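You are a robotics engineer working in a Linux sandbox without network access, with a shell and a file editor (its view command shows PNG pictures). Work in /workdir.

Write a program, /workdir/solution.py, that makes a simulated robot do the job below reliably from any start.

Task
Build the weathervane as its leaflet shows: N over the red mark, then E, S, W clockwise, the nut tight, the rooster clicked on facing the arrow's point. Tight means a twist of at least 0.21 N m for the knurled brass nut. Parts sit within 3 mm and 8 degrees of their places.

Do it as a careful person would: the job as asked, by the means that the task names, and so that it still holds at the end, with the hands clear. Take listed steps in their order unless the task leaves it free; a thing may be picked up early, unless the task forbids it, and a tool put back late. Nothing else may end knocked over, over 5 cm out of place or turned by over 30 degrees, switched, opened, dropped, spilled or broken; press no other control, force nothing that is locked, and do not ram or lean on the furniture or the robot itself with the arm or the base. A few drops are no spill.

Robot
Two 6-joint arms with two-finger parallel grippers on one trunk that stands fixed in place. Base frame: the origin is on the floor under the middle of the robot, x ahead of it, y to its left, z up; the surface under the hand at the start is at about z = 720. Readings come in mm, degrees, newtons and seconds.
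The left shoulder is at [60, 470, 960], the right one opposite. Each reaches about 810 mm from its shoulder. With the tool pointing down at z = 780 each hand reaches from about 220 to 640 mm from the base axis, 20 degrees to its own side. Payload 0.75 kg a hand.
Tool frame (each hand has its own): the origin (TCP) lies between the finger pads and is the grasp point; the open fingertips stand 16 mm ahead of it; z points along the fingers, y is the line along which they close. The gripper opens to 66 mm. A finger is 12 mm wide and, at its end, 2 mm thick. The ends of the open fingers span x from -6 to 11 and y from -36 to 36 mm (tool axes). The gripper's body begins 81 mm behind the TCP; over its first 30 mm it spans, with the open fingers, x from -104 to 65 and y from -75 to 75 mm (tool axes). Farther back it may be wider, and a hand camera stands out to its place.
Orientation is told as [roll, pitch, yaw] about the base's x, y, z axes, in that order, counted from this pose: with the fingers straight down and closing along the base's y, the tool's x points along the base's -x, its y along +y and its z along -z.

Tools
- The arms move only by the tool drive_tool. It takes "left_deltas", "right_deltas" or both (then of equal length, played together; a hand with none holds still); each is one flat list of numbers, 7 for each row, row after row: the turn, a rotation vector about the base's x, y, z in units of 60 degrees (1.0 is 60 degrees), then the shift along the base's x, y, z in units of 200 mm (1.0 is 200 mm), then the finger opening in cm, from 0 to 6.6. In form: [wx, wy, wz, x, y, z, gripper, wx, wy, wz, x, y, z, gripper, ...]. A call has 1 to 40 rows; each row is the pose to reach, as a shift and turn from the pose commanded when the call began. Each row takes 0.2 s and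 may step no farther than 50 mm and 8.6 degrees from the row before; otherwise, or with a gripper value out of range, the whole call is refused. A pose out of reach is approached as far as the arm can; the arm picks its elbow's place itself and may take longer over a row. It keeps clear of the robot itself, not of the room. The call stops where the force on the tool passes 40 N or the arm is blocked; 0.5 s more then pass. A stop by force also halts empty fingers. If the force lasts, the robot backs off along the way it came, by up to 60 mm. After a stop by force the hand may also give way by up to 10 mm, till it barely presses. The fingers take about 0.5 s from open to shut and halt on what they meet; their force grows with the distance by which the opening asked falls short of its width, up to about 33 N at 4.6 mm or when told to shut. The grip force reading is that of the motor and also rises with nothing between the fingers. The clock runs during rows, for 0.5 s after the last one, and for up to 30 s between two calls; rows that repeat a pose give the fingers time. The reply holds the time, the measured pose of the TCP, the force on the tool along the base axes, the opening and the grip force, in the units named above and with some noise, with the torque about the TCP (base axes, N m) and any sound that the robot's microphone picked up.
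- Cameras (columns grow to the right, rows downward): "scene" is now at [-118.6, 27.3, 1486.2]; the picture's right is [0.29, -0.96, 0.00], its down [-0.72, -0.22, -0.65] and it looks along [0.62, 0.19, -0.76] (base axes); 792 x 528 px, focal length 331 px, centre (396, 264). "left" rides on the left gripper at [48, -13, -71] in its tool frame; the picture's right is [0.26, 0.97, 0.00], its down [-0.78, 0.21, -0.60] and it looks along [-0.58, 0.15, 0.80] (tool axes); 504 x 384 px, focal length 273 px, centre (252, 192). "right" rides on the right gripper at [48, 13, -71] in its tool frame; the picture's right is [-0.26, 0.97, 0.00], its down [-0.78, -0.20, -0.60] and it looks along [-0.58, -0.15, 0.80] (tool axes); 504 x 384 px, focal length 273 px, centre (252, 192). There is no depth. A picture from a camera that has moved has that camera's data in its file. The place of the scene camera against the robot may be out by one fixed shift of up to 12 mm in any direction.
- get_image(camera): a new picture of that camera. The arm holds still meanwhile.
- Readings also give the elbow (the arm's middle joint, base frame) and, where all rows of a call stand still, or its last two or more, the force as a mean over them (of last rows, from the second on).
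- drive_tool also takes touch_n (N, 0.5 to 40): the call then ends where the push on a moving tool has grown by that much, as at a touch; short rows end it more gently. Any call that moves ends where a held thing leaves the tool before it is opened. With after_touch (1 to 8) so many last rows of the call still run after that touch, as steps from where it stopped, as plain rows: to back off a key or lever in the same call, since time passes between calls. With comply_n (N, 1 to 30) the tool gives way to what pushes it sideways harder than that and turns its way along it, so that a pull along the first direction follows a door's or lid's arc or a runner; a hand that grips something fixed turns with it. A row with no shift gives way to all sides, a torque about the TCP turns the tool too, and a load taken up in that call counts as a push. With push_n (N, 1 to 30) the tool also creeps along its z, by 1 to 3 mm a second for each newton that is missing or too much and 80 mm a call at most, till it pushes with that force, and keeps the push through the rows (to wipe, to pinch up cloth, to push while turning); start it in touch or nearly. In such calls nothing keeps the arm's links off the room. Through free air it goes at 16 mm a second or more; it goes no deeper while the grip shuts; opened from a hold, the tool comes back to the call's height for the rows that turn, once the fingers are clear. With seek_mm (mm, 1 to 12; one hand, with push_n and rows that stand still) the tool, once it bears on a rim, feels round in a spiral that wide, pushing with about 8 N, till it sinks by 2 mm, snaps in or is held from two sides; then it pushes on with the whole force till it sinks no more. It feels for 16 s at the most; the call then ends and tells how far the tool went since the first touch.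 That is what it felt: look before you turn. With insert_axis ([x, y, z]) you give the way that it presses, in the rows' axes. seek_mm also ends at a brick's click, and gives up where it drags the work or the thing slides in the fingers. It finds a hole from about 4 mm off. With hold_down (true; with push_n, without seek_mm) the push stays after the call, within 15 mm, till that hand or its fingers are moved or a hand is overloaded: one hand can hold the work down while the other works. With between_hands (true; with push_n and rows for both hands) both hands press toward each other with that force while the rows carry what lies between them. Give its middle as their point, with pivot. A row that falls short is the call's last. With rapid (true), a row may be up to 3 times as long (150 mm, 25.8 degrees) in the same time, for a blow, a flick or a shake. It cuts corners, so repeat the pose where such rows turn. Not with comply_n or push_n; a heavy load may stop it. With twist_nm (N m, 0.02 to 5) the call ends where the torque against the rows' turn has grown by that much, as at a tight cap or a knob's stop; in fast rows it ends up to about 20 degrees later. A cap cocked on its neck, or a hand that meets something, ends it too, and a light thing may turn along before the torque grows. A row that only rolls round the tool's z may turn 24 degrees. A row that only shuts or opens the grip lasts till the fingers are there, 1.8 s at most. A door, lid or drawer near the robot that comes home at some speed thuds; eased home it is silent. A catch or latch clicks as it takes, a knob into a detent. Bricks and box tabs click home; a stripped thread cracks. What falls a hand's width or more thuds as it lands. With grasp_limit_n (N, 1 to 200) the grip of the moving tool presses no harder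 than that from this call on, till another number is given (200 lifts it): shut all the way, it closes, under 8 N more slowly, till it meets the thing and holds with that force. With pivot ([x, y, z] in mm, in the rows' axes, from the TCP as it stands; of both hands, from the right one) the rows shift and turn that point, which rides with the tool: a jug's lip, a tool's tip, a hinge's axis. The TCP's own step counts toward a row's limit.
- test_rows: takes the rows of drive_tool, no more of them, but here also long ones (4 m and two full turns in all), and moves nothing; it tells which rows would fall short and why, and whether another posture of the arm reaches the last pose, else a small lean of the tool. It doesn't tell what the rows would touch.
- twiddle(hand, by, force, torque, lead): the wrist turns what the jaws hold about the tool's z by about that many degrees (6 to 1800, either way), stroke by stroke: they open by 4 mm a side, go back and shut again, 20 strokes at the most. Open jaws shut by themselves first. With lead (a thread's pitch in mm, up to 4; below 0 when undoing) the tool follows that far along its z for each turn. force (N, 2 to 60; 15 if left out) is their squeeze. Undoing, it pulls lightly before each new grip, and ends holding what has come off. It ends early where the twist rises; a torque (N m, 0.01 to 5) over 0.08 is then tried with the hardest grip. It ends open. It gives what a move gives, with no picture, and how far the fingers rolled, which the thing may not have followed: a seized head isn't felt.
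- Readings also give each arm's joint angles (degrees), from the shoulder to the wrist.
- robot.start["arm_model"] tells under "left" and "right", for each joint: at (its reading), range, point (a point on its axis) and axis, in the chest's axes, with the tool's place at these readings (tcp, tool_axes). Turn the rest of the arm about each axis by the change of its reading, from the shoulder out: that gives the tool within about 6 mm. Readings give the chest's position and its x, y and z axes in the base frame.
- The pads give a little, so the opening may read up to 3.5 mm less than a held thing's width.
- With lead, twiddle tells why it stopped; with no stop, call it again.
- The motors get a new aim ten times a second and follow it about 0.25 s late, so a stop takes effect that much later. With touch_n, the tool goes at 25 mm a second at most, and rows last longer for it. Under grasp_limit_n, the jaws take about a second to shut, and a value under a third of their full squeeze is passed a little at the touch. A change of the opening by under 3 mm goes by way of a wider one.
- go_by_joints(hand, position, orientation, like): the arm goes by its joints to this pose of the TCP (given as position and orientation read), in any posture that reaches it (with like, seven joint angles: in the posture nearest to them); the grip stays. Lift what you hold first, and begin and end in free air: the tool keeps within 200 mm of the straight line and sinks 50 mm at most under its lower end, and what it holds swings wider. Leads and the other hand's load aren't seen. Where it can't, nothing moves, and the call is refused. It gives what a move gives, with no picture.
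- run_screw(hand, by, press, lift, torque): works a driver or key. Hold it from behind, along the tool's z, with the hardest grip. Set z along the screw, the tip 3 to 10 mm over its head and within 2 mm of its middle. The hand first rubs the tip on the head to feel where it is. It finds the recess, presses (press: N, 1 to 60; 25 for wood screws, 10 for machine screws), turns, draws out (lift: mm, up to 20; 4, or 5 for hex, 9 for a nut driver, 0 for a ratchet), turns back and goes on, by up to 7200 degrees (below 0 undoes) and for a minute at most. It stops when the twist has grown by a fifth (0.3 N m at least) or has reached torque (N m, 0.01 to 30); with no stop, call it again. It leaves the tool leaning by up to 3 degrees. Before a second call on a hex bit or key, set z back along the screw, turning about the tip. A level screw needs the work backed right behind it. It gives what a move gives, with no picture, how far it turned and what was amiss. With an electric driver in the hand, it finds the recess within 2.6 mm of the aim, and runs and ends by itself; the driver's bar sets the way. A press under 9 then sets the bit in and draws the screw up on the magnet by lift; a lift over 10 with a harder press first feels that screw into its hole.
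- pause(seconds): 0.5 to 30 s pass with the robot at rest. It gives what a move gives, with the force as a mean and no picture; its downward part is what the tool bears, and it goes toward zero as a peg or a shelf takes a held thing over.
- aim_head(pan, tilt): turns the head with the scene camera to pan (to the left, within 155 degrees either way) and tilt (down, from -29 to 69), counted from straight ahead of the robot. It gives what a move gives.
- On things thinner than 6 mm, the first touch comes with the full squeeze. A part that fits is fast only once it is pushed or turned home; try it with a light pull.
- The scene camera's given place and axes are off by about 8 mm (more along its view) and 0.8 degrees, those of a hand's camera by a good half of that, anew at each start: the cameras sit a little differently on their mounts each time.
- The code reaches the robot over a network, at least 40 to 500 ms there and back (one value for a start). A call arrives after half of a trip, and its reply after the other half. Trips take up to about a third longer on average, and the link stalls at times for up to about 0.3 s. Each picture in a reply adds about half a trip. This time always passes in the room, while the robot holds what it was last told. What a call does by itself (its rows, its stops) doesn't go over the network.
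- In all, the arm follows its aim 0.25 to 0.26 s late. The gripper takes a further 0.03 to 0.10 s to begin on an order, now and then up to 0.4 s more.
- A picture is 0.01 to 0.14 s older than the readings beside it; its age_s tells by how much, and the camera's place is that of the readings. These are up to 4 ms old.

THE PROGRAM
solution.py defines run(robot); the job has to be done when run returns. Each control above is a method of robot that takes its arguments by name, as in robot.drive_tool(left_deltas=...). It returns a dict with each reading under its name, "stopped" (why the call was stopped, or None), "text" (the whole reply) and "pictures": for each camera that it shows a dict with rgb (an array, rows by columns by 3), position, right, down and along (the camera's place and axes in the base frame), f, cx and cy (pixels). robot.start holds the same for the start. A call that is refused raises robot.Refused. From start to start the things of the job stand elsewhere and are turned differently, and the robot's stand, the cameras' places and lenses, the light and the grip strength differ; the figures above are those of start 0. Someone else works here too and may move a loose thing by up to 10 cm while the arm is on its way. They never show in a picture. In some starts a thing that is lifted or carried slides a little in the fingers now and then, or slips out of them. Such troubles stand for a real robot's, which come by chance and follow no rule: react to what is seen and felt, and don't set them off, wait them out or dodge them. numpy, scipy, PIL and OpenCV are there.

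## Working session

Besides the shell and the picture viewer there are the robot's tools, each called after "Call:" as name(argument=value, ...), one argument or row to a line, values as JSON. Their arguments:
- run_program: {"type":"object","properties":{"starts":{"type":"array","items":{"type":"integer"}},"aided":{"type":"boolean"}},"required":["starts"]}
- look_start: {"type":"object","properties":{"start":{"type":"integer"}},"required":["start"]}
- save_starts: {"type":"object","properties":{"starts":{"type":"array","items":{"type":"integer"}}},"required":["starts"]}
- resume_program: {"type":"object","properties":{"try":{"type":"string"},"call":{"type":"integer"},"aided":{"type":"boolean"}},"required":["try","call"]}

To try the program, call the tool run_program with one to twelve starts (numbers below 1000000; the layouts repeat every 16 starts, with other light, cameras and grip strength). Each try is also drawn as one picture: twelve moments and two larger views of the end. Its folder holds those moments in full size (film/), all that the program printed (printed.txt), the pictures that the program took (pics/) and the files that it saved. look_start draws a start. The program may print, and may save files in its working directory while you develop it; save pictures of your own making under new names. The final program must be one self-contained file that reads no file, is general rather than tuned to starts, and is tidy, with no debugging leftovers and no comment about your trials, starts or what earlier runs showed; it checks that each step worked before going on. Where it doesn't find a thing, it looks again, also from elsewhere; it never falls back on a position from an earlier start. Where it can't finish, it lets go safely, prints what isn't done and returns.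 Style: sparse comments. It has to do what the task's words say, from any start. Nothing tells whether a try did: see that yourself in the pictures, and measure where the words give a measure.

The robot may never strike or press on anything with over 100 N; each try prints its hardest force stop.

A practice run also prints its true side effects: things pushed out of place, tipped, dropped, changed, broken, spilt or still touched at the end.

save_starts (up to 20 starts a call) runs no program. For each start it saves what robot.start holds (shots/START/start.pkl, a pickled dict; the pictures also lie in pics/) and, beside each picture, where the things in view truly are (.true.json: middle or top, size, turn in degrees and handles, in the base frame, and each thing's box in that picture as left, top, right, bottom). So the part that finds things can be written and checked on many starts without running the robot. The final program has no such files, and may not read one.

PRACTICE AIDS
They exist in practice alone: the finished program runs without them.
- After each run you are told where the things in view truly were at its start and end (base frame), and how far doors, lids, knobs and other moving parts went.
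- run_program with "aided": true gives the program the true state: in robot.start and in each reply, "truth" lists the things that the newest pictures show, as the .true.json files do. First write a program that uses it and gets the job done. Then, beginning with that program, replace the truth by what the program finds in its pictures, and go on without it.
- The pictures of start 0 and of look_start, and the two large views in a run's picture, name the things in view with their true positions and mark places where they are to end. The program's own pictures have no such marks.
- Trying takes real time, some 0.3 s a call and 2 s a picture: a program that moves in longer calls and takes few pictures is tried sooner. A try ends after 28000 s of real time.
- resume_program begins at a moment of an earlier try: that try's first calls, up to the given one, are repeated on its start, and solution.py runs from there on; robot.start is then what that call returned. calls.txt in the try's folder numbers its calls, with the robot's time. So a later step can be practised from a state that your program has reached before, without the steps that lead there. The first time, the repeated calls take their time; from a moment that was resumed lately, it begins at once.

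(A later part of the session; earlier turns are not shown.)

```bash
cd /workdir; cat dev/p8*.py
```

```text
# ---------------------------------------------------------------- finding the parts

SURE, CLEAR = 0.42, 0.6
SEARCH = ("cross", "cupola", "roof", "rooster", "arrow", "large ball", "small ball", "nut")
REVERSIBLE = ("cupola", "large ball", "small ball")
CLOSE_UPS = ((-35, 60), (35, 55), (0, 80), (-10, 45), (60, 70), (-60, 70))
TOUR = (((0, 70), 40, 40, 240), ((-180, 100), 0, 70, 290), ((-170, -90), -40, 80, 290), ((0, 70), -50, 65, 230), ((140, 30), 0, 50, 330))
DIRECTIONS = np.array([apply(rz(137.508 * k) @ ry(math.degrees(math.acos(1 - (k + 0.5) / 150))), UP) for k in range(300)], np.float32)
RIM = np.concatenate([np.linspace(a, b, 8)[1:-1] for a, b in zip(rect(2, 2, 0), np.roll(rect(2, 2, 0), 1, 0))])
PAINT = {"board": (RIM * (279, 149, 0), RIM * (261, 131, 0) + (0, 0, BOARD_TOP), 0.05),
         "base": (RIM * (85, 85, 0), RIM * (45, 45, 0) + (0, 0, 20), 0.03)}


@cache
def sketches(name):
    """For each direction of sight, evenly spread points and tangents of the edges that show."""
    shape, rows = SHAPES[name], []
    for direction in DIRECTIONS:
        i, contour = shape.outline(shape.middle + (250 + 2 * shape.radius) * direction)
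        length = np.cumsum(np.linalg.norm(np.cross(shape.along[i], direction), axis=1) * np.where(contour, 1, 0.6))
        i = i[np.searchsorted(length, (np.arange(120) + 0.5) / 120 * length[-1])]
        rows.append([shape.points[i], shape.along[i]])
    return np.array(rows, np.float32)


def rate(name, poses, shots, reach, every=1):
    """How well the part's edges agree with all the shots, for many poses at once."""
    sketch, total, seen = sketches(name)[:, :, ::every], np.zeros(len(poses)), np.full(len(poses), 0.45)
    for shot in shots:
        view, local = shot.view, (inv(shot.camera) @ poses).astype(np.float32)
        middles = local[:, :3, :3] @ SHAPES[name].middle.astype(np.float32) + local[:, :3, 3]
        k = np.flatnonzero((middles[:, 2] > 60) & view.holds(view.project(middles), -0.7 * SHAPES[name].radius))
        turns = local[k, :3, :3]
        lines = sketch[((middles[k, None] @ turns)[:, 0] @ DIRECTIONS.T).argmin(1)]
        (x, y, z), (dx, dy, dz) = (turns[:, None] @ lines.swapaxes(2, 3)).transpose(1, 2, 0, 3)
        depth = np.maximum(z + local[k, 2, 3:], 1)
        x, y = (x + local[k, 0, 3:]) / depth, (y + local[k, 1, 3:]) / depth
        bins = (np.arctan2(dx - x * dz, y * dz - dy) * (BINS / np.pi) + (BINS + 0.5)).astype(np.int32) % BINS
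        u, v = (np.clip(c * view.f + float(middle + 0.5), 0, size - 1).astype(np.int32)
                for c, middle, size in zip((x, y), view.centre, view.size.tolist()))
        pixels = v * view.size[0] + u
        free, weight = shot.free.take(pixels), np.minimum(shot.range / middles[k, 2], 1.2) ** 2
        total[k] += weight * (view.response(reach).take(bins * shot.free.size + pixels) * free).mean(1) / 120
        seen[k] += weight * free.mean(1)
    return total / seen + paint(name, poses, shots)


def leaders(poses, values, count, distance, angle):
    """The indices of the best poses that differ from each other."""
    values, picks = values.copy(), []
    for _ in range(count):
        picks.append(values.argmax())
        best = poses[picks[-1]]
        near = np.linalg.norm(poses[:, :3, 3] - best[:3, 3], axis=1) < distance
        values[near & ((poses[:, :3, :3] * best[:3, :3]).sum((1, 2)) >= 1 + 2 * math.cos(angle * DEG) - 1e-6)] = -9
    return picks


def climb(name, poses, shots, stages, tilts=0):
    """Moves each pose about at random to where it agrees best; stages are (reach, mm). Tilts may vary where told."""
    rng, shape = np.random.default_rng(0), SHAPES[name]
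    freedom = np.ones((len(poses), 1, 6))
    freedom[:, 0, 2:5] = np.reshape(tilts, (-1, 1))
    freedom[..., 3:] *= 1.5 / shape.radius
    for reach, size in stages:
        steps = rng.normal(size=(80, 6)) * np.linspace(0, 1.3 * size, 80)[:, None] * freedom
        cloud = np.repeat(poses[:, None], 80, 1)
        cloud[..., :3, :3] = Rotation.from_rotvec(steps[..., 3:].reshape(-1, 3)).as_matrix().reshape(-1, 80, 3, 3) @ cloud[..., :3, :3]
        cloud[..., :3, 3] += steps[..., :3] + (poses[:, None, :3, :3] - cloud[..., :3, :3]) @ shape.middle
        values = rate(name, cloud.reshape(-1, 4, 4), shots, reach, 2 if reach > 2 else 1).reshape(len(poses), -1)
        poses = cloud[np.arange(len(poses)), values.argmax(1)]
    return poses, values.max(1)


def sweep(name, spots, attitudes, shots, reach, count=24):
    """The best few of all the poses that have one of the attitudes on one of the spots."""
    found = []
    for attitude in attitudes:
        poses = np.repeat(attitude[None], len(spots), 0)
        poses[:, :3, 3] += spots
        poses = poses[np.argsort(-rate(name, poses, shots, reach, 9))[:100 + len(poses) // 10]]
        values = rate(name, poses, shots, reach, 2)
        found += [(poses[k], values[k]) for k in leaders(poses, values, max(4, count // len(attitudes)), 14, 180)]
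    poses, values = map(np.array, zip(*found))
    return poses[leaders(poses, values, count, 14, 20)]


def grid(xs, ys, step, z):
    return np.array([(x, y, z) for x in np.arange(*xs, step) for y in np.arange(*ys, step)], float)


def redness(shot, poses, points):
    """How much redder than green the shot is at the points of each pose; NaN where it can't tell."""
    local = inv(shot.camera) @ poses
    pixels = shot.view.project(points @ local[:, :3, :3].swapaxes(1, 2) + local[:, None, :3, 3])
    u, v = np.moveaxis(np.clip(pixels.round(), 0, shot.view.size - 1).astype(int), -1, 0)
    red, green, _ = np.moveaxis(shot.view.rgb[v, u] + 10.0, -1, 0)
    return np.where(shot.free[v, u], (red - green) / (red + green), np.nan)


def paint(name, poses, shots):
    """How well the colours agree: a grey board on a reddish table, a green base on the board."""
    if name not in PAINT:
        return 0
    redder, greener, most = PAINT[name]
    steps = [np.nan_to_num(redness(shot, poses, redder) - redness(shot, poses, greener)) for shot in shots]
    return 0.4 * np.clip(np.array(steps) / most, -1, 1).mean((0, 2))


class Shot:
    """A picture (of a hand, or else of the head) with the arms' postures at the time."""

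    def __init__(self, rig, arm=None):
        self.arm, self.range = arm, 280.0 if arm else 1000.0
        self.view = rig.snap(arm) if arm else View(rig.robot.get_image(camera="scene")["pictures"]["scene"])
        self.postures = [(other.q, other.opening) for other in rig.arms]
        self.settle(rig)

    def settle(self, rig, parts=True):
        """Notes where the camera was by all that is known now, and which pixels show nothing known."""
        self.camera = self.arm.camera.pose() if self.arm else self.view.told
        self.covers = rig.covers(self.camera)
        self.free = np.zeros(self.view.size[::-1], np.uint8)
        self.free[3:-3, 3:-3] = 1
        self.hide(TRUNK_PLATE.solids, np.eye(4))
        for shape, pose in (solid for arm in rig.arms for solid in arm.solids()):
            self.hide(shape.solids, pose)
        self.open = cv2.erode(self.free, np.ones((21, 21), np.uint8))
        for part in rig.known() * parts:
            self.hide(part.shape.solids[part.name == "board":], part.pose())

    def shows(self, points):
        """Which of the points lie near enough and clear of the hands."""
        local = apply(inv(self.camera), points)
        u, v = np.clip(self.view.project(local).round(), 0, self.view.size - 1).astype(int).T
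        return (local[:, 2] > 60) & (np.linalg.norm(local, axis=1) < 480) & (self.open[v, u] > 0)

    def hide(self, solids, pose):
        for solid in solids:
            corners = apply(inv(self.camera) @ pose, solid.reshape(-1, 3))
            ahead, behind = corners[corners[:, 2] > 10], corners[corners[:, 2] <= 10]
            cuts = [a + (b - a) * (a[2] - 10) / (a[2] - b[2]) for a in ahead for b in behind]
            if len(ahead):
                hull = cv2.convexHull(self.view.project(np.array([*ahead, *cuts])).round().astype(np.int32))
                cv2.fillConvexPoly(self.free, hull, 0)
                cv2.polylines(self.free, [hull], True, 0, 4)


def attitudes(name, tumbled):
    """The ways a part may stand, or else lie, each resting on the plane z = 0."""
    shape, turns = SHAPES[name], SYMMETRY.get(name)
    sides = [rx(50), rx(90), rx(180)] if turns is ROUND else [rx(90), rx(-90), ry(90), ry(-90), rx(180)]
    poses = []
    for side in sides if tumbled else [np.eye(4)]:
        side = raised(side, -apply(side, shape.corners)[:, 2].min())
        period = 360 if not turns or abs(side[2, 2]) < 0.9 else turns[1]
        poses += [rz(yaw) @ side for yaw in np.arange(0, period, min(30 if turns is ROUND else 15, 700 / shape.radius))]
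    return poses


class Finder:
    def __init__(self, rig):
        self.rig, self.parts, self.shots = rig, rig.parts, []
        self.board, self.base = rig.parts["board"], rig.parts["base"]
        self.head, self.closer = None, cycle(CLOSE_UPS)

    def stand_on_board(self, part):
        local = inv(self.board.pose()) @ part.pose()
        self.rig.belief.expect(self.board, part, shift(*local[:2, 3], BOARD_TOP) @ rz(heading(local)), spread(50, 0.2, 0.1, 50))

    def visit(self, arm, target, bearing, dip, distance):
        """Takes a picture of a point from a direction that is counted from the arm's own."""
        x, y, _ = target - arm.origin[:3, 3]
        wanted = apply(rz(math.degrees(math.atan2(y, x)) + bearing * arm.sign) @ ry(dip), (1, 0, 0))
        self.rig.park(self.rig.other(arm))
        if self.rig.face(arm, target[None], (distance, distance + 50, distance + 100), lambda sights: 12 * (1 - sights @ wanted), but=[self.base]):
            self.shots.append(Shot(self.rig, arm))

    def nearer_arm(self, point):
        return min(self.rig.arms, key=lambda arm: np.linalg.norm(point - arm.origin[:3, 3]))

    def inspect(self, point, distance=210):
        for _ in range(2):
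            self.visit(self.nearer_arm(point), point, *next(self.closer), distance)

    def tour(self):
        for arm in self.rig.arms:
            for (x, y), *direction in TOUR:
                self.visit(arm, apply(self.board.pose(), (x * arm.sign, y, 30)), *direction)

    def fill_gaps(self):
        """Looks at the places that fewer than two shots show."""
        spots = self.spots(step=30, margin=-25) + (0, 0, 10)
        spots = spots[spots[:, 0] > TRUNK_PLATE.high[0] + 50]
        near = np.linalg.norm(spots[:, None] - spots, axis=2) < 100
        tries = np.zeros(len(spots))
        for _ in range(5):
            seen = np.sum([shot.shows(spots) for shot in self.shots], 0)
            gaps = near @ (np.maximum(2 - seen, 0) * (tries < 2))
            if gaps.max() > 7:
                spot = spots[gaps.argmax()]
                self.visit(self.nearer_arm(spot), spot, *next(self.closer), 290)
                tries += near[gaps.argmax()]

    def replay(self, shots):
        """Yields the shots, each time with the arms set as they stood then."""
        now = [(arm.q, arm.opening) for arm in self.rig.arms]
        for shot in [*shots, None]:
            for arm, (q, opening) in zip(self.rig.arms, shot.postures if shot else now):
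                arm.joints.read(q)
                arm.tool.fade(0.0, FLEX)
                arm.tool.local, arm.opening = np.eye(4), opening
            if shot:
                yield shot

    def refresh(self):
        for shot in self.replay(self.shots):
            shot.settle(self.rig)

    def refine(self, part, least=SURE):
        for shot in self.replay(self.shots):
            self.rig.fit(shot.arm.camera, shot.view, part, least, share=0.3)

    def overview(self):
        """The head's picture, and the poses in it that look most like the base, with their scores."""
        for arm in self.rig.arms:
            self.rig.park(arm)
        shots = [Shot(self.rig)]
        shots[0].settle(self.rig, False)
        poses = sweep("base", grid((250, 700), (-300, 400), 7, TABLE + BOARD_TOP), [rz(yaw) for yaw in range(0, 90, 7)], shots, 2)
        return shots[0], *climb("base", poses, shots, ((2, 5), (2, 3), (1, 2), (1, 1.5)))

    def spot_base(self):
        for pan, tilt in ((0, 52), (25, 55), (-20, 55), (10, 62)):
            shot, poses, values = self.overview()
            if values.max() > 0.5:
                return shot, poses[values.argmax()]
            self.rig.call("aim_head", pan=pan, tilt=tilt)
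        raise Trouble("the base is nowhere to be seen")

    def find_board(self, shots, middle, reach, yaws):
        """Finds the board, which lies under the base with its long side toward the robot."""
        base = self.base.pose()
        spots = grid((-reach, reach), (-reach, reach), min(9, reach / 8), base[2, 3] - BOARD_TOP) + (*middle[:2], 0)
        poses = sweep("board", spots, [rz(yaw) for yaw in yaws], shots, 4, 40)
        poses, values = climb("board", poses, shots, ((4, 5), (4, 3), (2, 2), (2, 1)))
        self.board.set(self.base, inv(base) @ poses[values.argmax()], spread(3, 0.3, 0.2, 0.8))
        self.board.attach(None)

    def calibrate(self, shots):
        """Learns the errors of arms and cameras from the fingers and the base, surest fits first."""
        rig, left = self.rig, list(shots)
        for shot in self.replay(left):
            rig.fit_fingers(shot.arm, shot.view)
        for least, share in ((0.7, 0.7), (0.66, 0.6), (0.62, 0.5), (0.56, 0.3)):
            for shot in self.replay(left):
                fit = rig.fit(shot.arm.camera, shot.view, self.base, least, UNMARKED, share)
                if fit and fit.score > least:
                    left.remove(shot)
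        return [shot for shot in shots if shot not in left]

    def find_mark(self):
        """Turns the base's model by quarters so that its mark lies where the shots show red."""
        poses = np.array([self.base.pose() @ rz(turn) for turn in QUARTERS])
        red = np.array([redness(shot, poses, rect(14, 5, 20, 0, -39)).mean(1) for shot in self.shots])
        red = np.nansum(red - red.mean(1, keepdims=True), 0)
        self.base.set(self.board, inv(self.board.pose()) @ poses[red.argmax()], spread(1, 0.2, 0.1, 0.5))
        self.base.attach(None)

    def overhang(self, points):
        """How far points lie outside the board's edge."""
        return (np.abs(apply(inv(self.board.pose()), points)[..., :2]) - (270, 140)).max(-1)

    def spots(self, step=6, margin=0):
        """Points on the board and on the table around it."""
        spots = apply(self.board.pose(), grid((-330 - margin, 345 + margin), (-190 - margin, 280 + margin), step, 0))
        spots[:, 2] += np.interp(self.overhang(spots), (0, 18), (BOARD_TOP, 0))
        return spots

    def judge(self, part, pose, shots=None):
        """The share of the part's edges that the shots show if it stands about so, and their length."""
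        found = length = 0.0
        for shot in shots or self.shots:
            covers = [cover for cover in shot.covers if cover[0] is not part.shape]
            fit = measure(shot.view, part.shape, inv(shot.camera) @ pose, spread(0.8, 0.8, 1, 1.5), covers)
            if fit:
                found, length = found + fit.score * fit.trace.length, length + fit.trace.length
        return found / (length + 120), length

    def perches(self, name):
        """Poses in which a part stands in a holder, or on its seat or on the way down to it."""
        poses = [self.board.pose() @ shift(x, y, BOARD_TOP) @ rz(turn) for x, y in HOLDERS for turn in FLIP] * (name in LETTERS)
        if name in ORDER and all(self.parts[other].built for other in needs(name)):
            turns = range(0, 360, 6) if name in ("arrow", "rooster") else (0,) if SYMMETRY.get(name) is ROUND else range(0, 360, 15)
            goal = seat(name, self.rig.scene())
            poses += [raised(goal, height) @ rz(turn) for height in np.arange(0, gates(name)[0] + 2, 3) for turn in turns]
        return np.array(poses)

    def candidates(self, part, spots, tumbled):
        """The likeliest poses of a part with their scores, best first."""
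        name, shots, perches = part.name, self.shots, self.perches(part.name)
        poses = sweep(name, spots, attitudes(name, tumbled), shots, 4, 20)
        tilts = tumbled | (np.abs(self.overhang(poses[:, :3, 3])) < part.shape.radius)
        if len(perches):
            poses = np.r_[poses, perches[leaders(perches, rate(name, perches, shots, 2, 2), 4, 5, 20)]]
            tilts = np.r_[tilts, [0.4] * 4]
        poses, values = climb(name, poses, shots, ((4, 4), (4, 3), (2, 3), (2, 2)), tilts)
        picks = leaders(poses, values, 7, 8, 40 if SYMMETRY.get(name) is ROUND else 15)
        poses, _ = climb(name, poses[picks], shots, ((2, 3), (2, 2), (2, 1.4), (2, 1), (1, 0.7)), np.maximum(tilts[picks], 0.15))
        return sorted(((self.judge(part, pose)[0], pose) for pose in poses), key=lambda found: -found[0])

    def accept(self, part, pose):
        """Takes a find for true; what stands about level on the board or the table stands exactly so."""
        if part.name in REVERSIBLE and pose[2, 2] < 0:
            pose = pose @ shift(0, 0, part.shape.high[2]) @ rx(180)
        x, y, z = (inv(self.board.pose()) @ pose)[:3, 3]
        over = self.overhang(pose[:3, 3])
        level = BOARD_TOP * (over < 0)
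        part.set(None, pose, spread(2, 2, 3, 3))
        if lean(pose) < 6 and abs(z - level) < 4 and not -4 < over < part.shape.radius:
            local = shift(x, y, level) @ rz(heading(pose) - heading(self.board.pose()))
            part.set(self.board, local, spread(2, 0.4, 0.4, 3))
            part.attach(None)
        self.refine(part)
        self.refresh()

    def find(self, part):
        """Searches the shots for a part, and takes close-ups of doubtful finds."""
        spots, inspected = self.spots(), []
        for k in range(7):
            found = self.candidates(part, spots, False)
            if found[0][0] < CLEAR:
                found = sorted(found + self.candidates(part, spots, True), key=lambda found: 0.04 * (lean(found[1]) > 30) - found[0])
            middles = [apply(pose, part.shape.middle) for _, pose in found]
            fresh = [middle for middle in middles if all(np.linalg.norm(middle - other) > 30 for other in inspected)]
            score, pose = found[0]
            plain = lean(pose) < 6 and abs(self.overhang(pose[:3, 3])) > part.shape.radius
            looked = not fresh or fresh[0] is not middles[0]
            if score > (0.52 if looked else CLEAR if plain else 1):
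                return self.accept(part, pose)
            inspected.append(fresh[0] if fresh and k % 3 != 2 else middles[0])
            self.inspect(inspected[-1])
        raise Trouble("the %s is nowhere to be seen" % part.name)

    def read_letters(self, names, shots):
        """Assigns letters to the holders as the shots show them; they are likelier to face the robot."""
        poses = np.array([self.board.pose() @ shift(x, y, BOARD_TOP) @ rz(turn) for x, y in HOLDERS for turn in FLIP])
        scores = np.array([[self.judge(self.parts[name], pose, shots)[0] for pose in poses] for name in names]).reshape(-1, 4, 2) + (0.02, 0)
        for i, k in zip(*linear_sum_assignment(-scores.max(2))):
            if scores[i, k].max() > 0.36:
                self.parts[names[i]].set(self.board, shift(*HOLDERS[k], BOARD_TOP) @ rz(FLIP[scores[i, k].argmax()]), spread(0.8, 0.3, 1.5, 2))
                self.parts[names[i]].attach(None)
        self.refresh()

    def find_letters(self, names):
        """Reads the letters in the holders from the front."""
        middle, count = apply(self.board.pose(), (*np.mean(HOLDERS, 0), 42)), len(self.shots)
        arm = self.nearer_arm(middle)
        x, y, _ = middle - arm.origin[:3, 3]
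        front = wrap(heading(self.board.pose()) + 90 - math.degrees(math.atan2(y, x))) * arm.sign
        for aside, turn in ((-35, 15), (35, -15), (0, 0)):
            self.visit(arm, middle + aside * self.board.pose()[:3, 0], front + turn, 40, 180)
        for name in names:
            self.parts[name].known = False
        self.refresh()
        self.read_letters(names, self.shots[count:])
        for name in names:
            if self.parts[name].known:
                self.refine(self.parts[name])

    def find_missing(self):
        missing = [name for name in SEARCH if not self.parts[name].known]
        letters = [name for name in LETTERS if not self.parts[name].known]
        if letters:
            self.read_letters(letters, self.shots)
        for name in missing:
            self.find(self.parts[name])
        if letters:
            self.rig.searching = not all(self.parts[name].known for name in letters)
            self.find_letters(letters)
        for name in letters:
            if not self.parts[name].known:
                self.rig.searching = True
                self.find(self.parts[name])
        self.rig.searching, self.shots = False, []

    def find_block(self):
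        """A block behind the board, if it is there, has to be kept clear of."""
        spots = self.spots()
        score, pose = self.candidates(self.parts["block"], spots[self.overhang(spots) > 30], False)[0]
        if score > 0.54:
            self.accept(self.parts["block"], pose)

    def survey(self):
        """Finds everything for the first time, and calibrates the arms on the way."""
        rig = self.rig
        for arm in rig.arms:
            arm.anchor()
            arm.swing([arm.home])
        overview, first = self.spot_base()
        self.base.set(None, first, spread(12, 0.3, 0.2, 3))
        overview.settle(rig)
        self.find_board([overview], first[:3, 3], 220, np.arange(-165, -14, 2.5))
        rig.searching = True
        for arm in rig.arms:
            self.visit(arm, apply(first, (0, 0, 20)), 0, 55, 300)
        shots, self.board.known = self.calibrate(self.shots), False
        self.refresh()
        overview.camera = self.base.pose() @ inv(first) @ overview.camera
        self.find_board([overview, *shots], self.base.pose()[:3, 3], 220, np.arange(-165, -14, 2.5))
        self.tour()
        self.calibrate([shot for shot in self.shots if shot not in shots])
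        board, self.board.known, self.base.known = self.board.pose(), False, False
        self.refresh()
        self.find_board(self.shots, board[:3, 3], 40, heading(board) + np.arange(-3, 3.1, 1))
        self.find_mark()
        self.refine(self.board)
        self.refine(self.base)
        self.head = self.base.pose() @ inv(first @ rz(90 * round(wrap(heading(self.base.pose()) - heading(first)) / 90)))
        self.refresh()
        self.fill_gaps()
        self.find_block()
        self.find_missing()

    def follow_base(self):
        """Checks by the head's picture whether the base has been moved."""
        (_, poses, values), before = self.overview(), self.base.pose()
        poses = self.head @ poses
        distances = np.linalg.norm((poses - before)[:, :2, 3], axis=1)
        k = (values + 0.1 * (distances < 15) - (distances > 130)).argmax()
        turn = wrap(heading(poses[k]) - heading(before), 90)
        if distances[k] > 15 or abs(turn) > 8:
            self.base.set(None, frame((*poses[k, :2, 3], before[2, 3]), before[:3, :3]) @ rz(turn), spread(8, 0.3, 0.2, 4))
        else:
            self.base.loosen(spread(5, 0, 0, 3))

    def take_stock(self):
        """Looks over everything anew; parts that aren't where they were are searched for."""
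        self.rig.searching, self.shots = True, []
        self.follow_base()
        self.tour()
        self.calibrate(self.shots)
        self.refresh()
        self.fill_gaps()
        for part in [self.parts[name] for name in ORDER]:
            if part.known and not (part.built and part.name in STACK):
                score, length = self.judge(part, part.pose())
                if score < 0.46 * length / (length + 120):
                    part.lose()
        self.refresh()
        self.find_missing()
```

```bash
cd /workdir; cat dev/p9*.py
```

```text
# ---------------------------------------------------------------- the job

TIGHT, STROKE, PITCH = 0.36, 140.0, 1.0
JOLT = spread(0.7, 0.7, 1.0, 1.0)
UNDER = np.array([(0, 0, 3), (0, 0, 0), (0, 0, -5), (0, 0, -12)])


class Builder:
    def __init__(self, robot):
        self.rig = Rig(robot)
        self.parts, self.finder = self.rig.parts, Finder(self.rig)
        self.base, self.tight, self.unsure = self.parts["base"], False, False

    def host(self, name):
        return self.parts["cross" if name in LETTERS else "arrow" if name == "rooster" else "base"]

    def refit(self, arm, view, part, doubt):
        """Fits a part; if it fits much better when the doubt is added, it has shifted by that much."""
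        prior, covariance = self.rig.belief.predict(arm.camera, part)
        covers = self.rig.covers(arm.camera.pose(), part)
        near, far = (measure(view, part.shape, prior, covariance + FIT_NOISE + extra, covers) for extra in (0, doubt))
        if near and far and far.score > max(near.score + 0.07, 0.5):
            part.loosen(doubt)
        return self.rig.fit(arm.camera, view, part)

    def confirm(self, arm, part):
        """Looks at a part and its neighbours, and gives up those that don't stand where they should."""
        view, middle = self.rig.snap(arm), part.pose()[:3, 3]
        fit = self.refit(arm, view, part, spread(5, 2, 3, 6))
        gone = [part] if fit and fit.score < SURE and fit.trace.share > 0.25 else []
        for other in [self.parts[name] for name in ORDER]:
            if other is not part and not other.built and np.linalg.norm(other.pose()[:3, 3] - middle) < 150:
                fit = self.rig.fit(arm.camera, view, other, 0.55, share=0.8)
                gone += [other] if fit and fit.score < 0.22 else []
        if gone:
            raise Trouble("the %s isn't where it was" % gone[0].name)

    def take(self, part, plan):
        rig, arm = self.rig, plan.arm

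        def tool(back):
            return backed(part.pose() @ plan.grip, back)

        rig.park(rig.other(arm))
        arm.asked = plan.opening
        rig.travel(arm, arm.solve(tool(45)))
        self.confirm(arm, part)
        arm.slide(tool(14))
        arm.settle(tool(14), PAD, 1.2, 2.5, 3)
        arm.slide(tool(0), step=5)
        arm.settle(tool(0), PAD, 0.8, 0.9, 4)
        if apart(arm.tool.pose(), tool(0))[0] < 3.5:
            arm.grip(0)
        if not -5 < arm.opening - plan.width < 2.5 or arm.opening < 1:
            self.back_off(arm, plan.opening)
            part.loosen(spread(3, 1, 3, 5))
            raise Trouble("the fingers didn't get the %s" % part.name)
        part.attach(arm.tool)
        part.loosen(spread(1, 0.7, 2, 3))
        arm.held, arm.gripped, arm.plan = part, arm.opening, plan

    def back_off(self, arm, opening):
        arm.grip(opening)
        tool = arm.tool.pose()
        if not arm.slide(backed(tool, 45), step=12):
            arm.slide(raised(tool, 30), step=12)

    def let_go(self, plan, parent):
        arm, part = plan.arm, plan.arm.held
        arm.relax()
        part.attach(parent)
        arm.held = None
        part.loosen(spread(0.8, 1.5, 1.2, 3))
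        self.back_off(arm, plan.opening)

    def shove(self, part, goal):
        """Slides or turns a part without lifting it, with a new grip wherever the arm runs out of room."""
        for _ in range(4):
            scene = self.rig.scene()
            distance, angle = apart(scene[part.name], goal)
            if distance < 9 and angle < 4:
                return
            plans = (shoving(self.rig, part.name, scene, pose) for pose in blend(scene[part.name], goal, 4)[::-1])
            plan = next(filter(None, plans), None)
            if plan is None:
                raise Trouble("no grip to move the %s with" % part.name)
            arm, aim, parent = plan.arm, plan.goal, part.parent
            self.take(part, plan)
            before, ease = part.pose(), 8 if part is self.base else 0
            for _ in range(4):
                arm.slide(*(raised(pose, ease) @ inv(part.local) for pose in blend(before, aim, 6)), step=12, free=False)
                miss, turn = (plan.goal - part.pose())[:2, 3], wrap(heading(plan.goal) - heading(part.pose()))
                if np.hypot(*miss) < 5 and abs(turn) < 2:
                    break
                before, aim = aim, shift(*0.8 * miss, 0) @ aim @ rz(0.8 * turn)
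            self.let_go(plan, parent)
            if part is self.base:
                part.loosen(spread(2, 0, 0, 0))
                self.finder.stand_on_board(part)
            self.confirm(arm, part)

    def watch(self, worker, part, host, target, way):
        """Brings the other hand's camera to look across the direction that is known least."""
        pose, covariance = self.rig.belief.predict(host, part)
        doubt = (host.pose() @ pose)[:3, :2] @ np.linalg.eigh(covariance[:2, :2])[1][:, 1]
        observer = self.rig.other(worker)
        there = self.rig.face(observer, target + UNDER, (170, 220, 280, 350), lambda s: 4 * (s @ doubt) ** 2 + 3 * s[:, 2] ** 2,
                              but=[host, part], others=[None, *way])
        return [observer, worker] if there else [worker]

    def play(self, part):
        """How a held part may have slid between the pads or turned about them."""
        pads = adjoint(inv(part.local) @ shift(*PAD))
        return pads @ np.diag(np.array([4, 0.5, 5, 2 * DEG, 9 * DEG, 2 * DEG]) ** 2) @ pads.T

    def compare(self, arms, part, host):
        """Measures the part against its host from each hand: whether each showed, and the correction."""
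        best, views = {part: 0, host: 0}, [self.rig.snap(arm) for arm in arms]
        before = inv(host.pose()) @ part.pose()
        for arm, view in zip(arms, views):
            held = any(hand.held is part for hand in self.rig.arms)
            fits = [(host, self.rig.fit(arm.camera, view, host)),
                    (part, self.refit(arm, view, part, self.play(part) if held else spread(2, 5, 4, 6)))]
            if host is self.base:
                fits.append((host, self.rig.fit(arm.camera, view, host, shape=ROD)))
            for thing, fit in fits:
                best[thing] = max(best[thing], fit.score if fit else 0)
        return best[part] > SURE, best[host] > SURE, np.linalg.norm((inv(host.pose()) @ part.pose() - before)[:2, 3])

    def line_up(self, arm, watchers, host, goal):
        """Holds the part at the goal (in the host's frame), looking and correcting until both agree."""
        part = arm.held
        for k in range(5):
            part.loosen(0.1 * JOLT)
            *seen, change = self.compare(watchers, part, host)
            if k and all(seen) and change < 0.8:
                return
            part.loosen(0 if seen[0] else spread(3, 3, 5, 5))
            host.loosen(0 if seen[1] else spread(3, 0, 0, 5))
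            if all(seen):
                arm.slide(host.pose() @ raised(goal, 2) @ inv(part.local), step=5)
                arm.settle(host.pose() @ goal @ inv(part.local), part.local[:3, 3], 0.7, 4, 3)
        if not all(seen):
            raise Trouble("the %s can't be lined up" % part.name)

    def check_grip(self, plan):
        """Makes sure that the hand can bring the part to its goal the way it now holds it."""
        part = plan.arm.held
        distance, angle = apart(inv(part.local), plan.grip)
        if distance > 4 or angle > 6:
            actual = Plan(plan.arm, inv(part.local), plan.width, plan.goal)
            if Planner(self.rig, part.name, self.rig.scene(), gates(part.name)[0] + 15).end_cost(actual, False) == np.inf:
                raise Trouble("the %s has shifted too far in the fingers" % part.name)

    def thread(self, arm, host, goal, heights):
        """Lowers the held part through each gate to the goal; tells whether it got there."""
        part = arm.held

        def at(height):
            return host.pose() @ raised(goal, height) @ inv(part.local)

        def over():
            return (inv(host.pose()) @ part.pose() - goal)[2, 3]

        for gate in heights:
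            if over() > gate - 3:
                arm.slide(at(gate + 4), step=4, free=False)
                arm.settle(at(gate + 3.5), part.local[:3, 3], 0.4, 3, 3)
                arm.slide(at(gate - 7), step=2, free=False)
            if over() > gate - 3:
                arm.press(4, seek_mm=3)
            if over() > gate - 3:
                return False
        for depth in (3, 7):
            arm.slide(at(-depth), step=6 if over() > 15 else 2, free=False)
            if over() < 1.5:
                return True
        return over() < 3

    def insert(self, plan, host, heights):
        """Carries the held part over its seat, threads it on and lets go."""
        rig, arm, part = self.rig, plan.arm, plan.arm.held
        goal = inv(host.pose()) @ plan.goal

        def at(height):
            return host.pose() @ raised(goal, height) @ inv(part.local)

        rig.travel(arm, arm.solve(at(heights[0] + 20)))
        part.loosen(JOLT)
        self.compare([arm], part, host)
        way = [q for q in arm.solve([at(h) for h in np.linspace(0, heights[0], 3)]) if q[0] > LOW[0]]
        watchers = self.watch(arm, part, host, apply(plan.goal, (0, 0, heights[0])), way)
        for _ in range(3):
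            self.line_up(arm, watchers, host, raised(goal, heights[0] + 8))
            if host.name != "board":
                self.check_grip(plan)
            rig.heard = ""
            if self.thread(arm, host, goal, heights) and (part.name != "rooster" or self.click(arm)):
                self.let_go(plan, host)
                return self.compare(watchers, part, host)
            arm.slide(raised(arm.tool.pose(), (at(heights[0] + 12) - arm.tool.pose())[2, 3]), step=4)
            part.loosen(4 * JOLT)
            host.loosen(spread(1, 0.1, 0.1, 2))
        raise Trouble("the %s doesn't go on" % part.name)

    def click(self, arm):
        for force in (6, 12, 18):
            if not self.rig.heard:
                arm.press(force)
        return bool(self.rig.heard)

    def set_down(self, plan):
        arm, part = plan.arm, plan.arm.held
        self.rig.travel(arm, arm.solve(raised(plan.goal, 30) @ inv(part.local)))
        part.loosen(JOLT)
        self.compare([arm], part, self.parts["board"])
        arm.slide(raised(plan.goal, 8) @ inv(part.local), step=5)
        arm.settle(raised(plan.goal, 6) @ inv(part.local), part.local[:3, 3], 2, 3, 2)
        arm.slide(raised(plan.goal, -3) @ inv(part.local), step=2, free=False)
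        self.let_go(plan, None)
        self.confirm(arm, part)

    def lift(self, part, plan):
        """Takes a part and raises it clear of whatever it stands on or in."""
        x, y, z = (inv(self.base.pose()) @ part.pose())[:3, 3]
        self.take(part, plan)
        plan.arm.slide(raised(plan.arm.tool.pose(), max(30, ROD_TOP + 20 - z) if np.hypot(x, y) < 10 else 30), step=6)
        self.refit(plan.arm, self.rig.snap(plan.arm), part, self.play(part))

    def relay(self, name, site):
        plan = staging(self.rig, name, self.rig.scene(), site)
        if plan is None:
            raise Trouble("no way to bring the %s within reach" % name)
        self.lift(self.parts[name], plan)
        self.set_down(plan)

    def offset(self, name):
        """How far a part is from its seat: sideways and up (mm), and in its turn (degrees)."""
        scene = self.rig.scene()
        goals = alike(name, seat(name, scene))
        x, y, z = (inv(goals[0]) @ scene[name])[:3, 3]
        free = name == "arrow" or SYMMETRY.get(name) is ROUND
        return np.hypot(x, y), z, lean(scene[name]) if free else min(apart(goal, scene[name])[1] for goal in goals)

    def seated(self, name):
        aside, over, turn = self.offset(name)
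        return aside < 3 and -3.5 < over < 3 + (NUT_LOOSE - STACK["nut"]) * (name == "nut") and turn < 7

    def mount(self, name):
        part, host = self.parts[name], self.host(name)
        if not self.seated(name):
            plan = mounting(self.rig, name, self.rig.scene())
            if plan is None:
                self.relay(name, self.base.pose())
                plan = mounting(self.rig, name, self.rig.scene())
            if plan is None:
                raise Trouble("no grip brings the %s to its place" % name)
            rest = (NUT_LOOSE - STACK["nut"]) * (name == "nut")
            plan.goal = raised(plan.goal, rest)
            self.lift(part, plan)
            if not self.insert(plan, host, [gate - rest for gate in gates(name)])[0] or not self.seated(name):
                part.lose()
                raise Trouble("the %s doesn't sit right" % name)
        part.attach(host)
        part.built = True

    def mount_letter(self):
        names = [name for name in LETTERS if not self.parts[name].built]
        self.mount(easiest_letter(self.rig, names, self.rig.scene())[1])

    def tighten(self):
        """Turns the nut down in strokes of the wrist, with the tool upright over the rod."""
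        rig, base, nut = self.rig, self.base, self.parts["nut"]

        def height():
            return (inv(base.pose()) @ nut.pose())[2, 3]

        def posture(arm, over):
            q = arm.solve([over_nut(base.pose(), height() + over, turn) for turn in ROUND])
            return q[np.nan_to_num(np.abs(q[:, 5] + STROKE), nan=999).argmin()]

        arm = min(rig.arms, key=lambda arm: strain(posture(arm, 35)))
        rig.park(rig.other(arm))
        arm.asked = 42
        rig.travel(arm, posture(arm, 35))
        self.compare([arm], nut, base)
        watchers = self.watch(arm, nut, base, apply(nut.pose(), (0, 0, 7)), [posture(arm, 0)])
        arm.slide(arm.frames(posture(arm, 14))[6], step=5)
        self.compare(watchers, nut, base)
        for _ in range(14):
            arm.settle(arm.frames(posture(arm, 0))[6], (0, 0, PAD[2]), 0.5, 1, 5)
            arm.grip(0)
            if not 22.5 < arm.opening < 30:
                self.back_off(arm, 42)
                raise Trouble("the fingers didn't get the nut")
            turned = self.stroke(arm)
            arm.relax()
            arm.grip(42)
            nut.local = raised(nut.local, -min(turned / 360 * PITCH, max(0, height() - STACK["nut"] + 1)))
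            nut.loosen(spread(0.1, 0.3, 0.3, 10))
            if self.tight:
                break
            arm.swing([np.r_[arm.q[:5], -STROKE]])
        arm.slide(raised(arm.tool.pose(), 30))
        nut.loosen(spread(0.3, 2, 1, 10))
        self.compare(watchers, nut, base)
        self.tight = self.tight and height() < STACK["nut"] + 3.5
        if not self.tight:
            raise Trouble("the nut isn't tight")

    def stroke(self, arm):
        """One turn of the wrist. Where the twist rises, it goes on in small steps and reads the twist."""
        start = arm.q[5]
        if not arm.follow([np.r_[arm.q[:5], roll] for roll in np.arange(start + 7, STROKE, 7)], free=False, twist_nm=0.2):
            posture = arm.q
            for roll in np.arange(posture[5] + 4, min(posture[5] + 50, HIGH[5]), 2.5):
                arm.follow([np.r_[posture[:5], roll]], free=False, hold=3)
                self.tight = arm.reply[arm.side + "_moment"][2] > TIGHT
                if self.tight:
                    break
        return arm.q[5] - start

    def prepare(self):
        """Slides the base to where the arms can work on it, after moving what would be in the way."""
        site, relays = choose_site(self.rig, self.rig.scene())
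        for name in relays:
            self.relay(name, site)
        self.shove(self.base, site)

    def point_arrow(self):
        self.shove(self.parts["arrow"], seat("arrow", self.rig.scene()))

    def unload(self, arm):
        """Puts down whatever the hand holds; what is only being shoved is let go."""
        part = arm.held
        try:
            plan = None if part is self.base or part.built else putting_down(self.rig, arm, self.rig.scene())
            if plan and part.name in LETTERS:
                self.insert(plan, self.parts["board"], [TAB])
            elif plan:
                self.set_down(plan)
        finally:
            if arm.held:
                if not (part is self.base or part.built):
                    self.lower(arm)
                self.let_go(arm.plan, self.host(part.name) if part.built else None)

    def lower(self, arm):
        """The last resort: lowers the held part over a free spot, whichever way up it is."""
        part, scene = arm.held, self.rig.scene()
        poses, costs = free_poses("cupola" if part.shape.radius < 50 else "roof", {k: v for k, v in scene.items() if k != part.name}, scene["base"])
        corners = apply(part.pose(), part.shape.corners)
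        tools = np.repeat(arm.tool.pose()[None], len(poses), 0)
        tools[:, :3, 3] += poses[:, :3, 3] - (*corners[:, :2].mean(0), corners[:, 2].min())
        costs = costs + awkward(arm, tools)
        if costs.min(initial=np.inf) < np.inf:
            with suppress(Trouble):
                self.rig.travel(arm, arm.solve(raised(tools[costs.argmin()], 30)))
                arm.slide(tools[costs.argmin()], step=4)

    def clear_hands(self):
        for arm in self.rig.arms:
            with suppress(Trouble):
                if arm.held:
                    self.unload(arm)
            try:
                self.rig.park(arm)
            except Trouble:
                self.back_off(arm, min(OPEN, arm.opening + 10))
                with suppress(Trouble):
                    self.rig.park(arm)

    def attempt(self, step, *arguments, tries=5):
        """Does a step; after any trouble, empties the hands, looks over everything and tries again."""
        for k in range(tries):
            try:
                if self.unsure:
                    self.clear_hands()
                    self.finder.take_stock()
                    self.unsure = False
                return step(*arguments)
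            except Trouble as trouble:
                self.unsure = True
                print("Setback:", trouble)
                if k == tries - 1:
                    raise

    def review(self):
        """Looks at the finished vane from both sides, and takes back what doesn't sit right."""
        self.finder.shots = []
        for arm, (height, bearing) in product(self.rig.arms, ((250, -30), (180, 30))):
            self.finder.visit(arm, apply(self.base.pose(), (0, 0, height)), bearing, 30, 220)
        for name in ORDER[:2:-1]:
            part = self.parts[name]
            part.loosen(spread(0.7, 1, 1, 3))
            self.finder.refine(part)
            score, length = self.finder.judge(part, part.pose())
            if name not in STACK and (score < 0.4 * length / (length + 120) or not self.seated(name)):
                part.lose()
                self.unsure = True
        self.finder.shots = []

    def remaining(self):
        """The steps that are still to do, in their order."""
        steps = [("the %s isn't on" % name, partial(self.mount, name)) for name in STACK if not self.parts[name].built]
        steps += [("the nut isn't tight", self.tighten)] * (not self.tight)
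        steps += [("the %s isn't in its slot" % name, self.mount_letter) for name in LETTERS if not self.parts[name].built]
        if not self.parts["arrow"].built:
            steps += [("the arrow isn't on", partial(self.mount, "arrow"))]
        elif abs(wrap(heading(self.parts["arrow"].pose()) - heading(self.base.pose()))) > 5.5:
            steps += [("the arrow doesn't point west", self.point_arrow)]
        return steps + [("the rooster isn't on", partial(self.mount, "rooster"))] * (not self.parts["rooster"].built)

    def next_step(self):
        for _, step in self.remaining()[:1]:
            step()

    def steps(self):
        yield self.finder.survey
        yield self.prepare_if_possible
        for _ in range(3):
            for _ in range(25):
                if self.remaining():
                    yield partial(self.attempt, self.next_step)
            yield partial(self.attempt, self.review)
            if not self.remaining():
                break

    def prepare_if_possible(self):
        with suppress(Trouble):
            self.attempt(self.prepare, tries=4)
```

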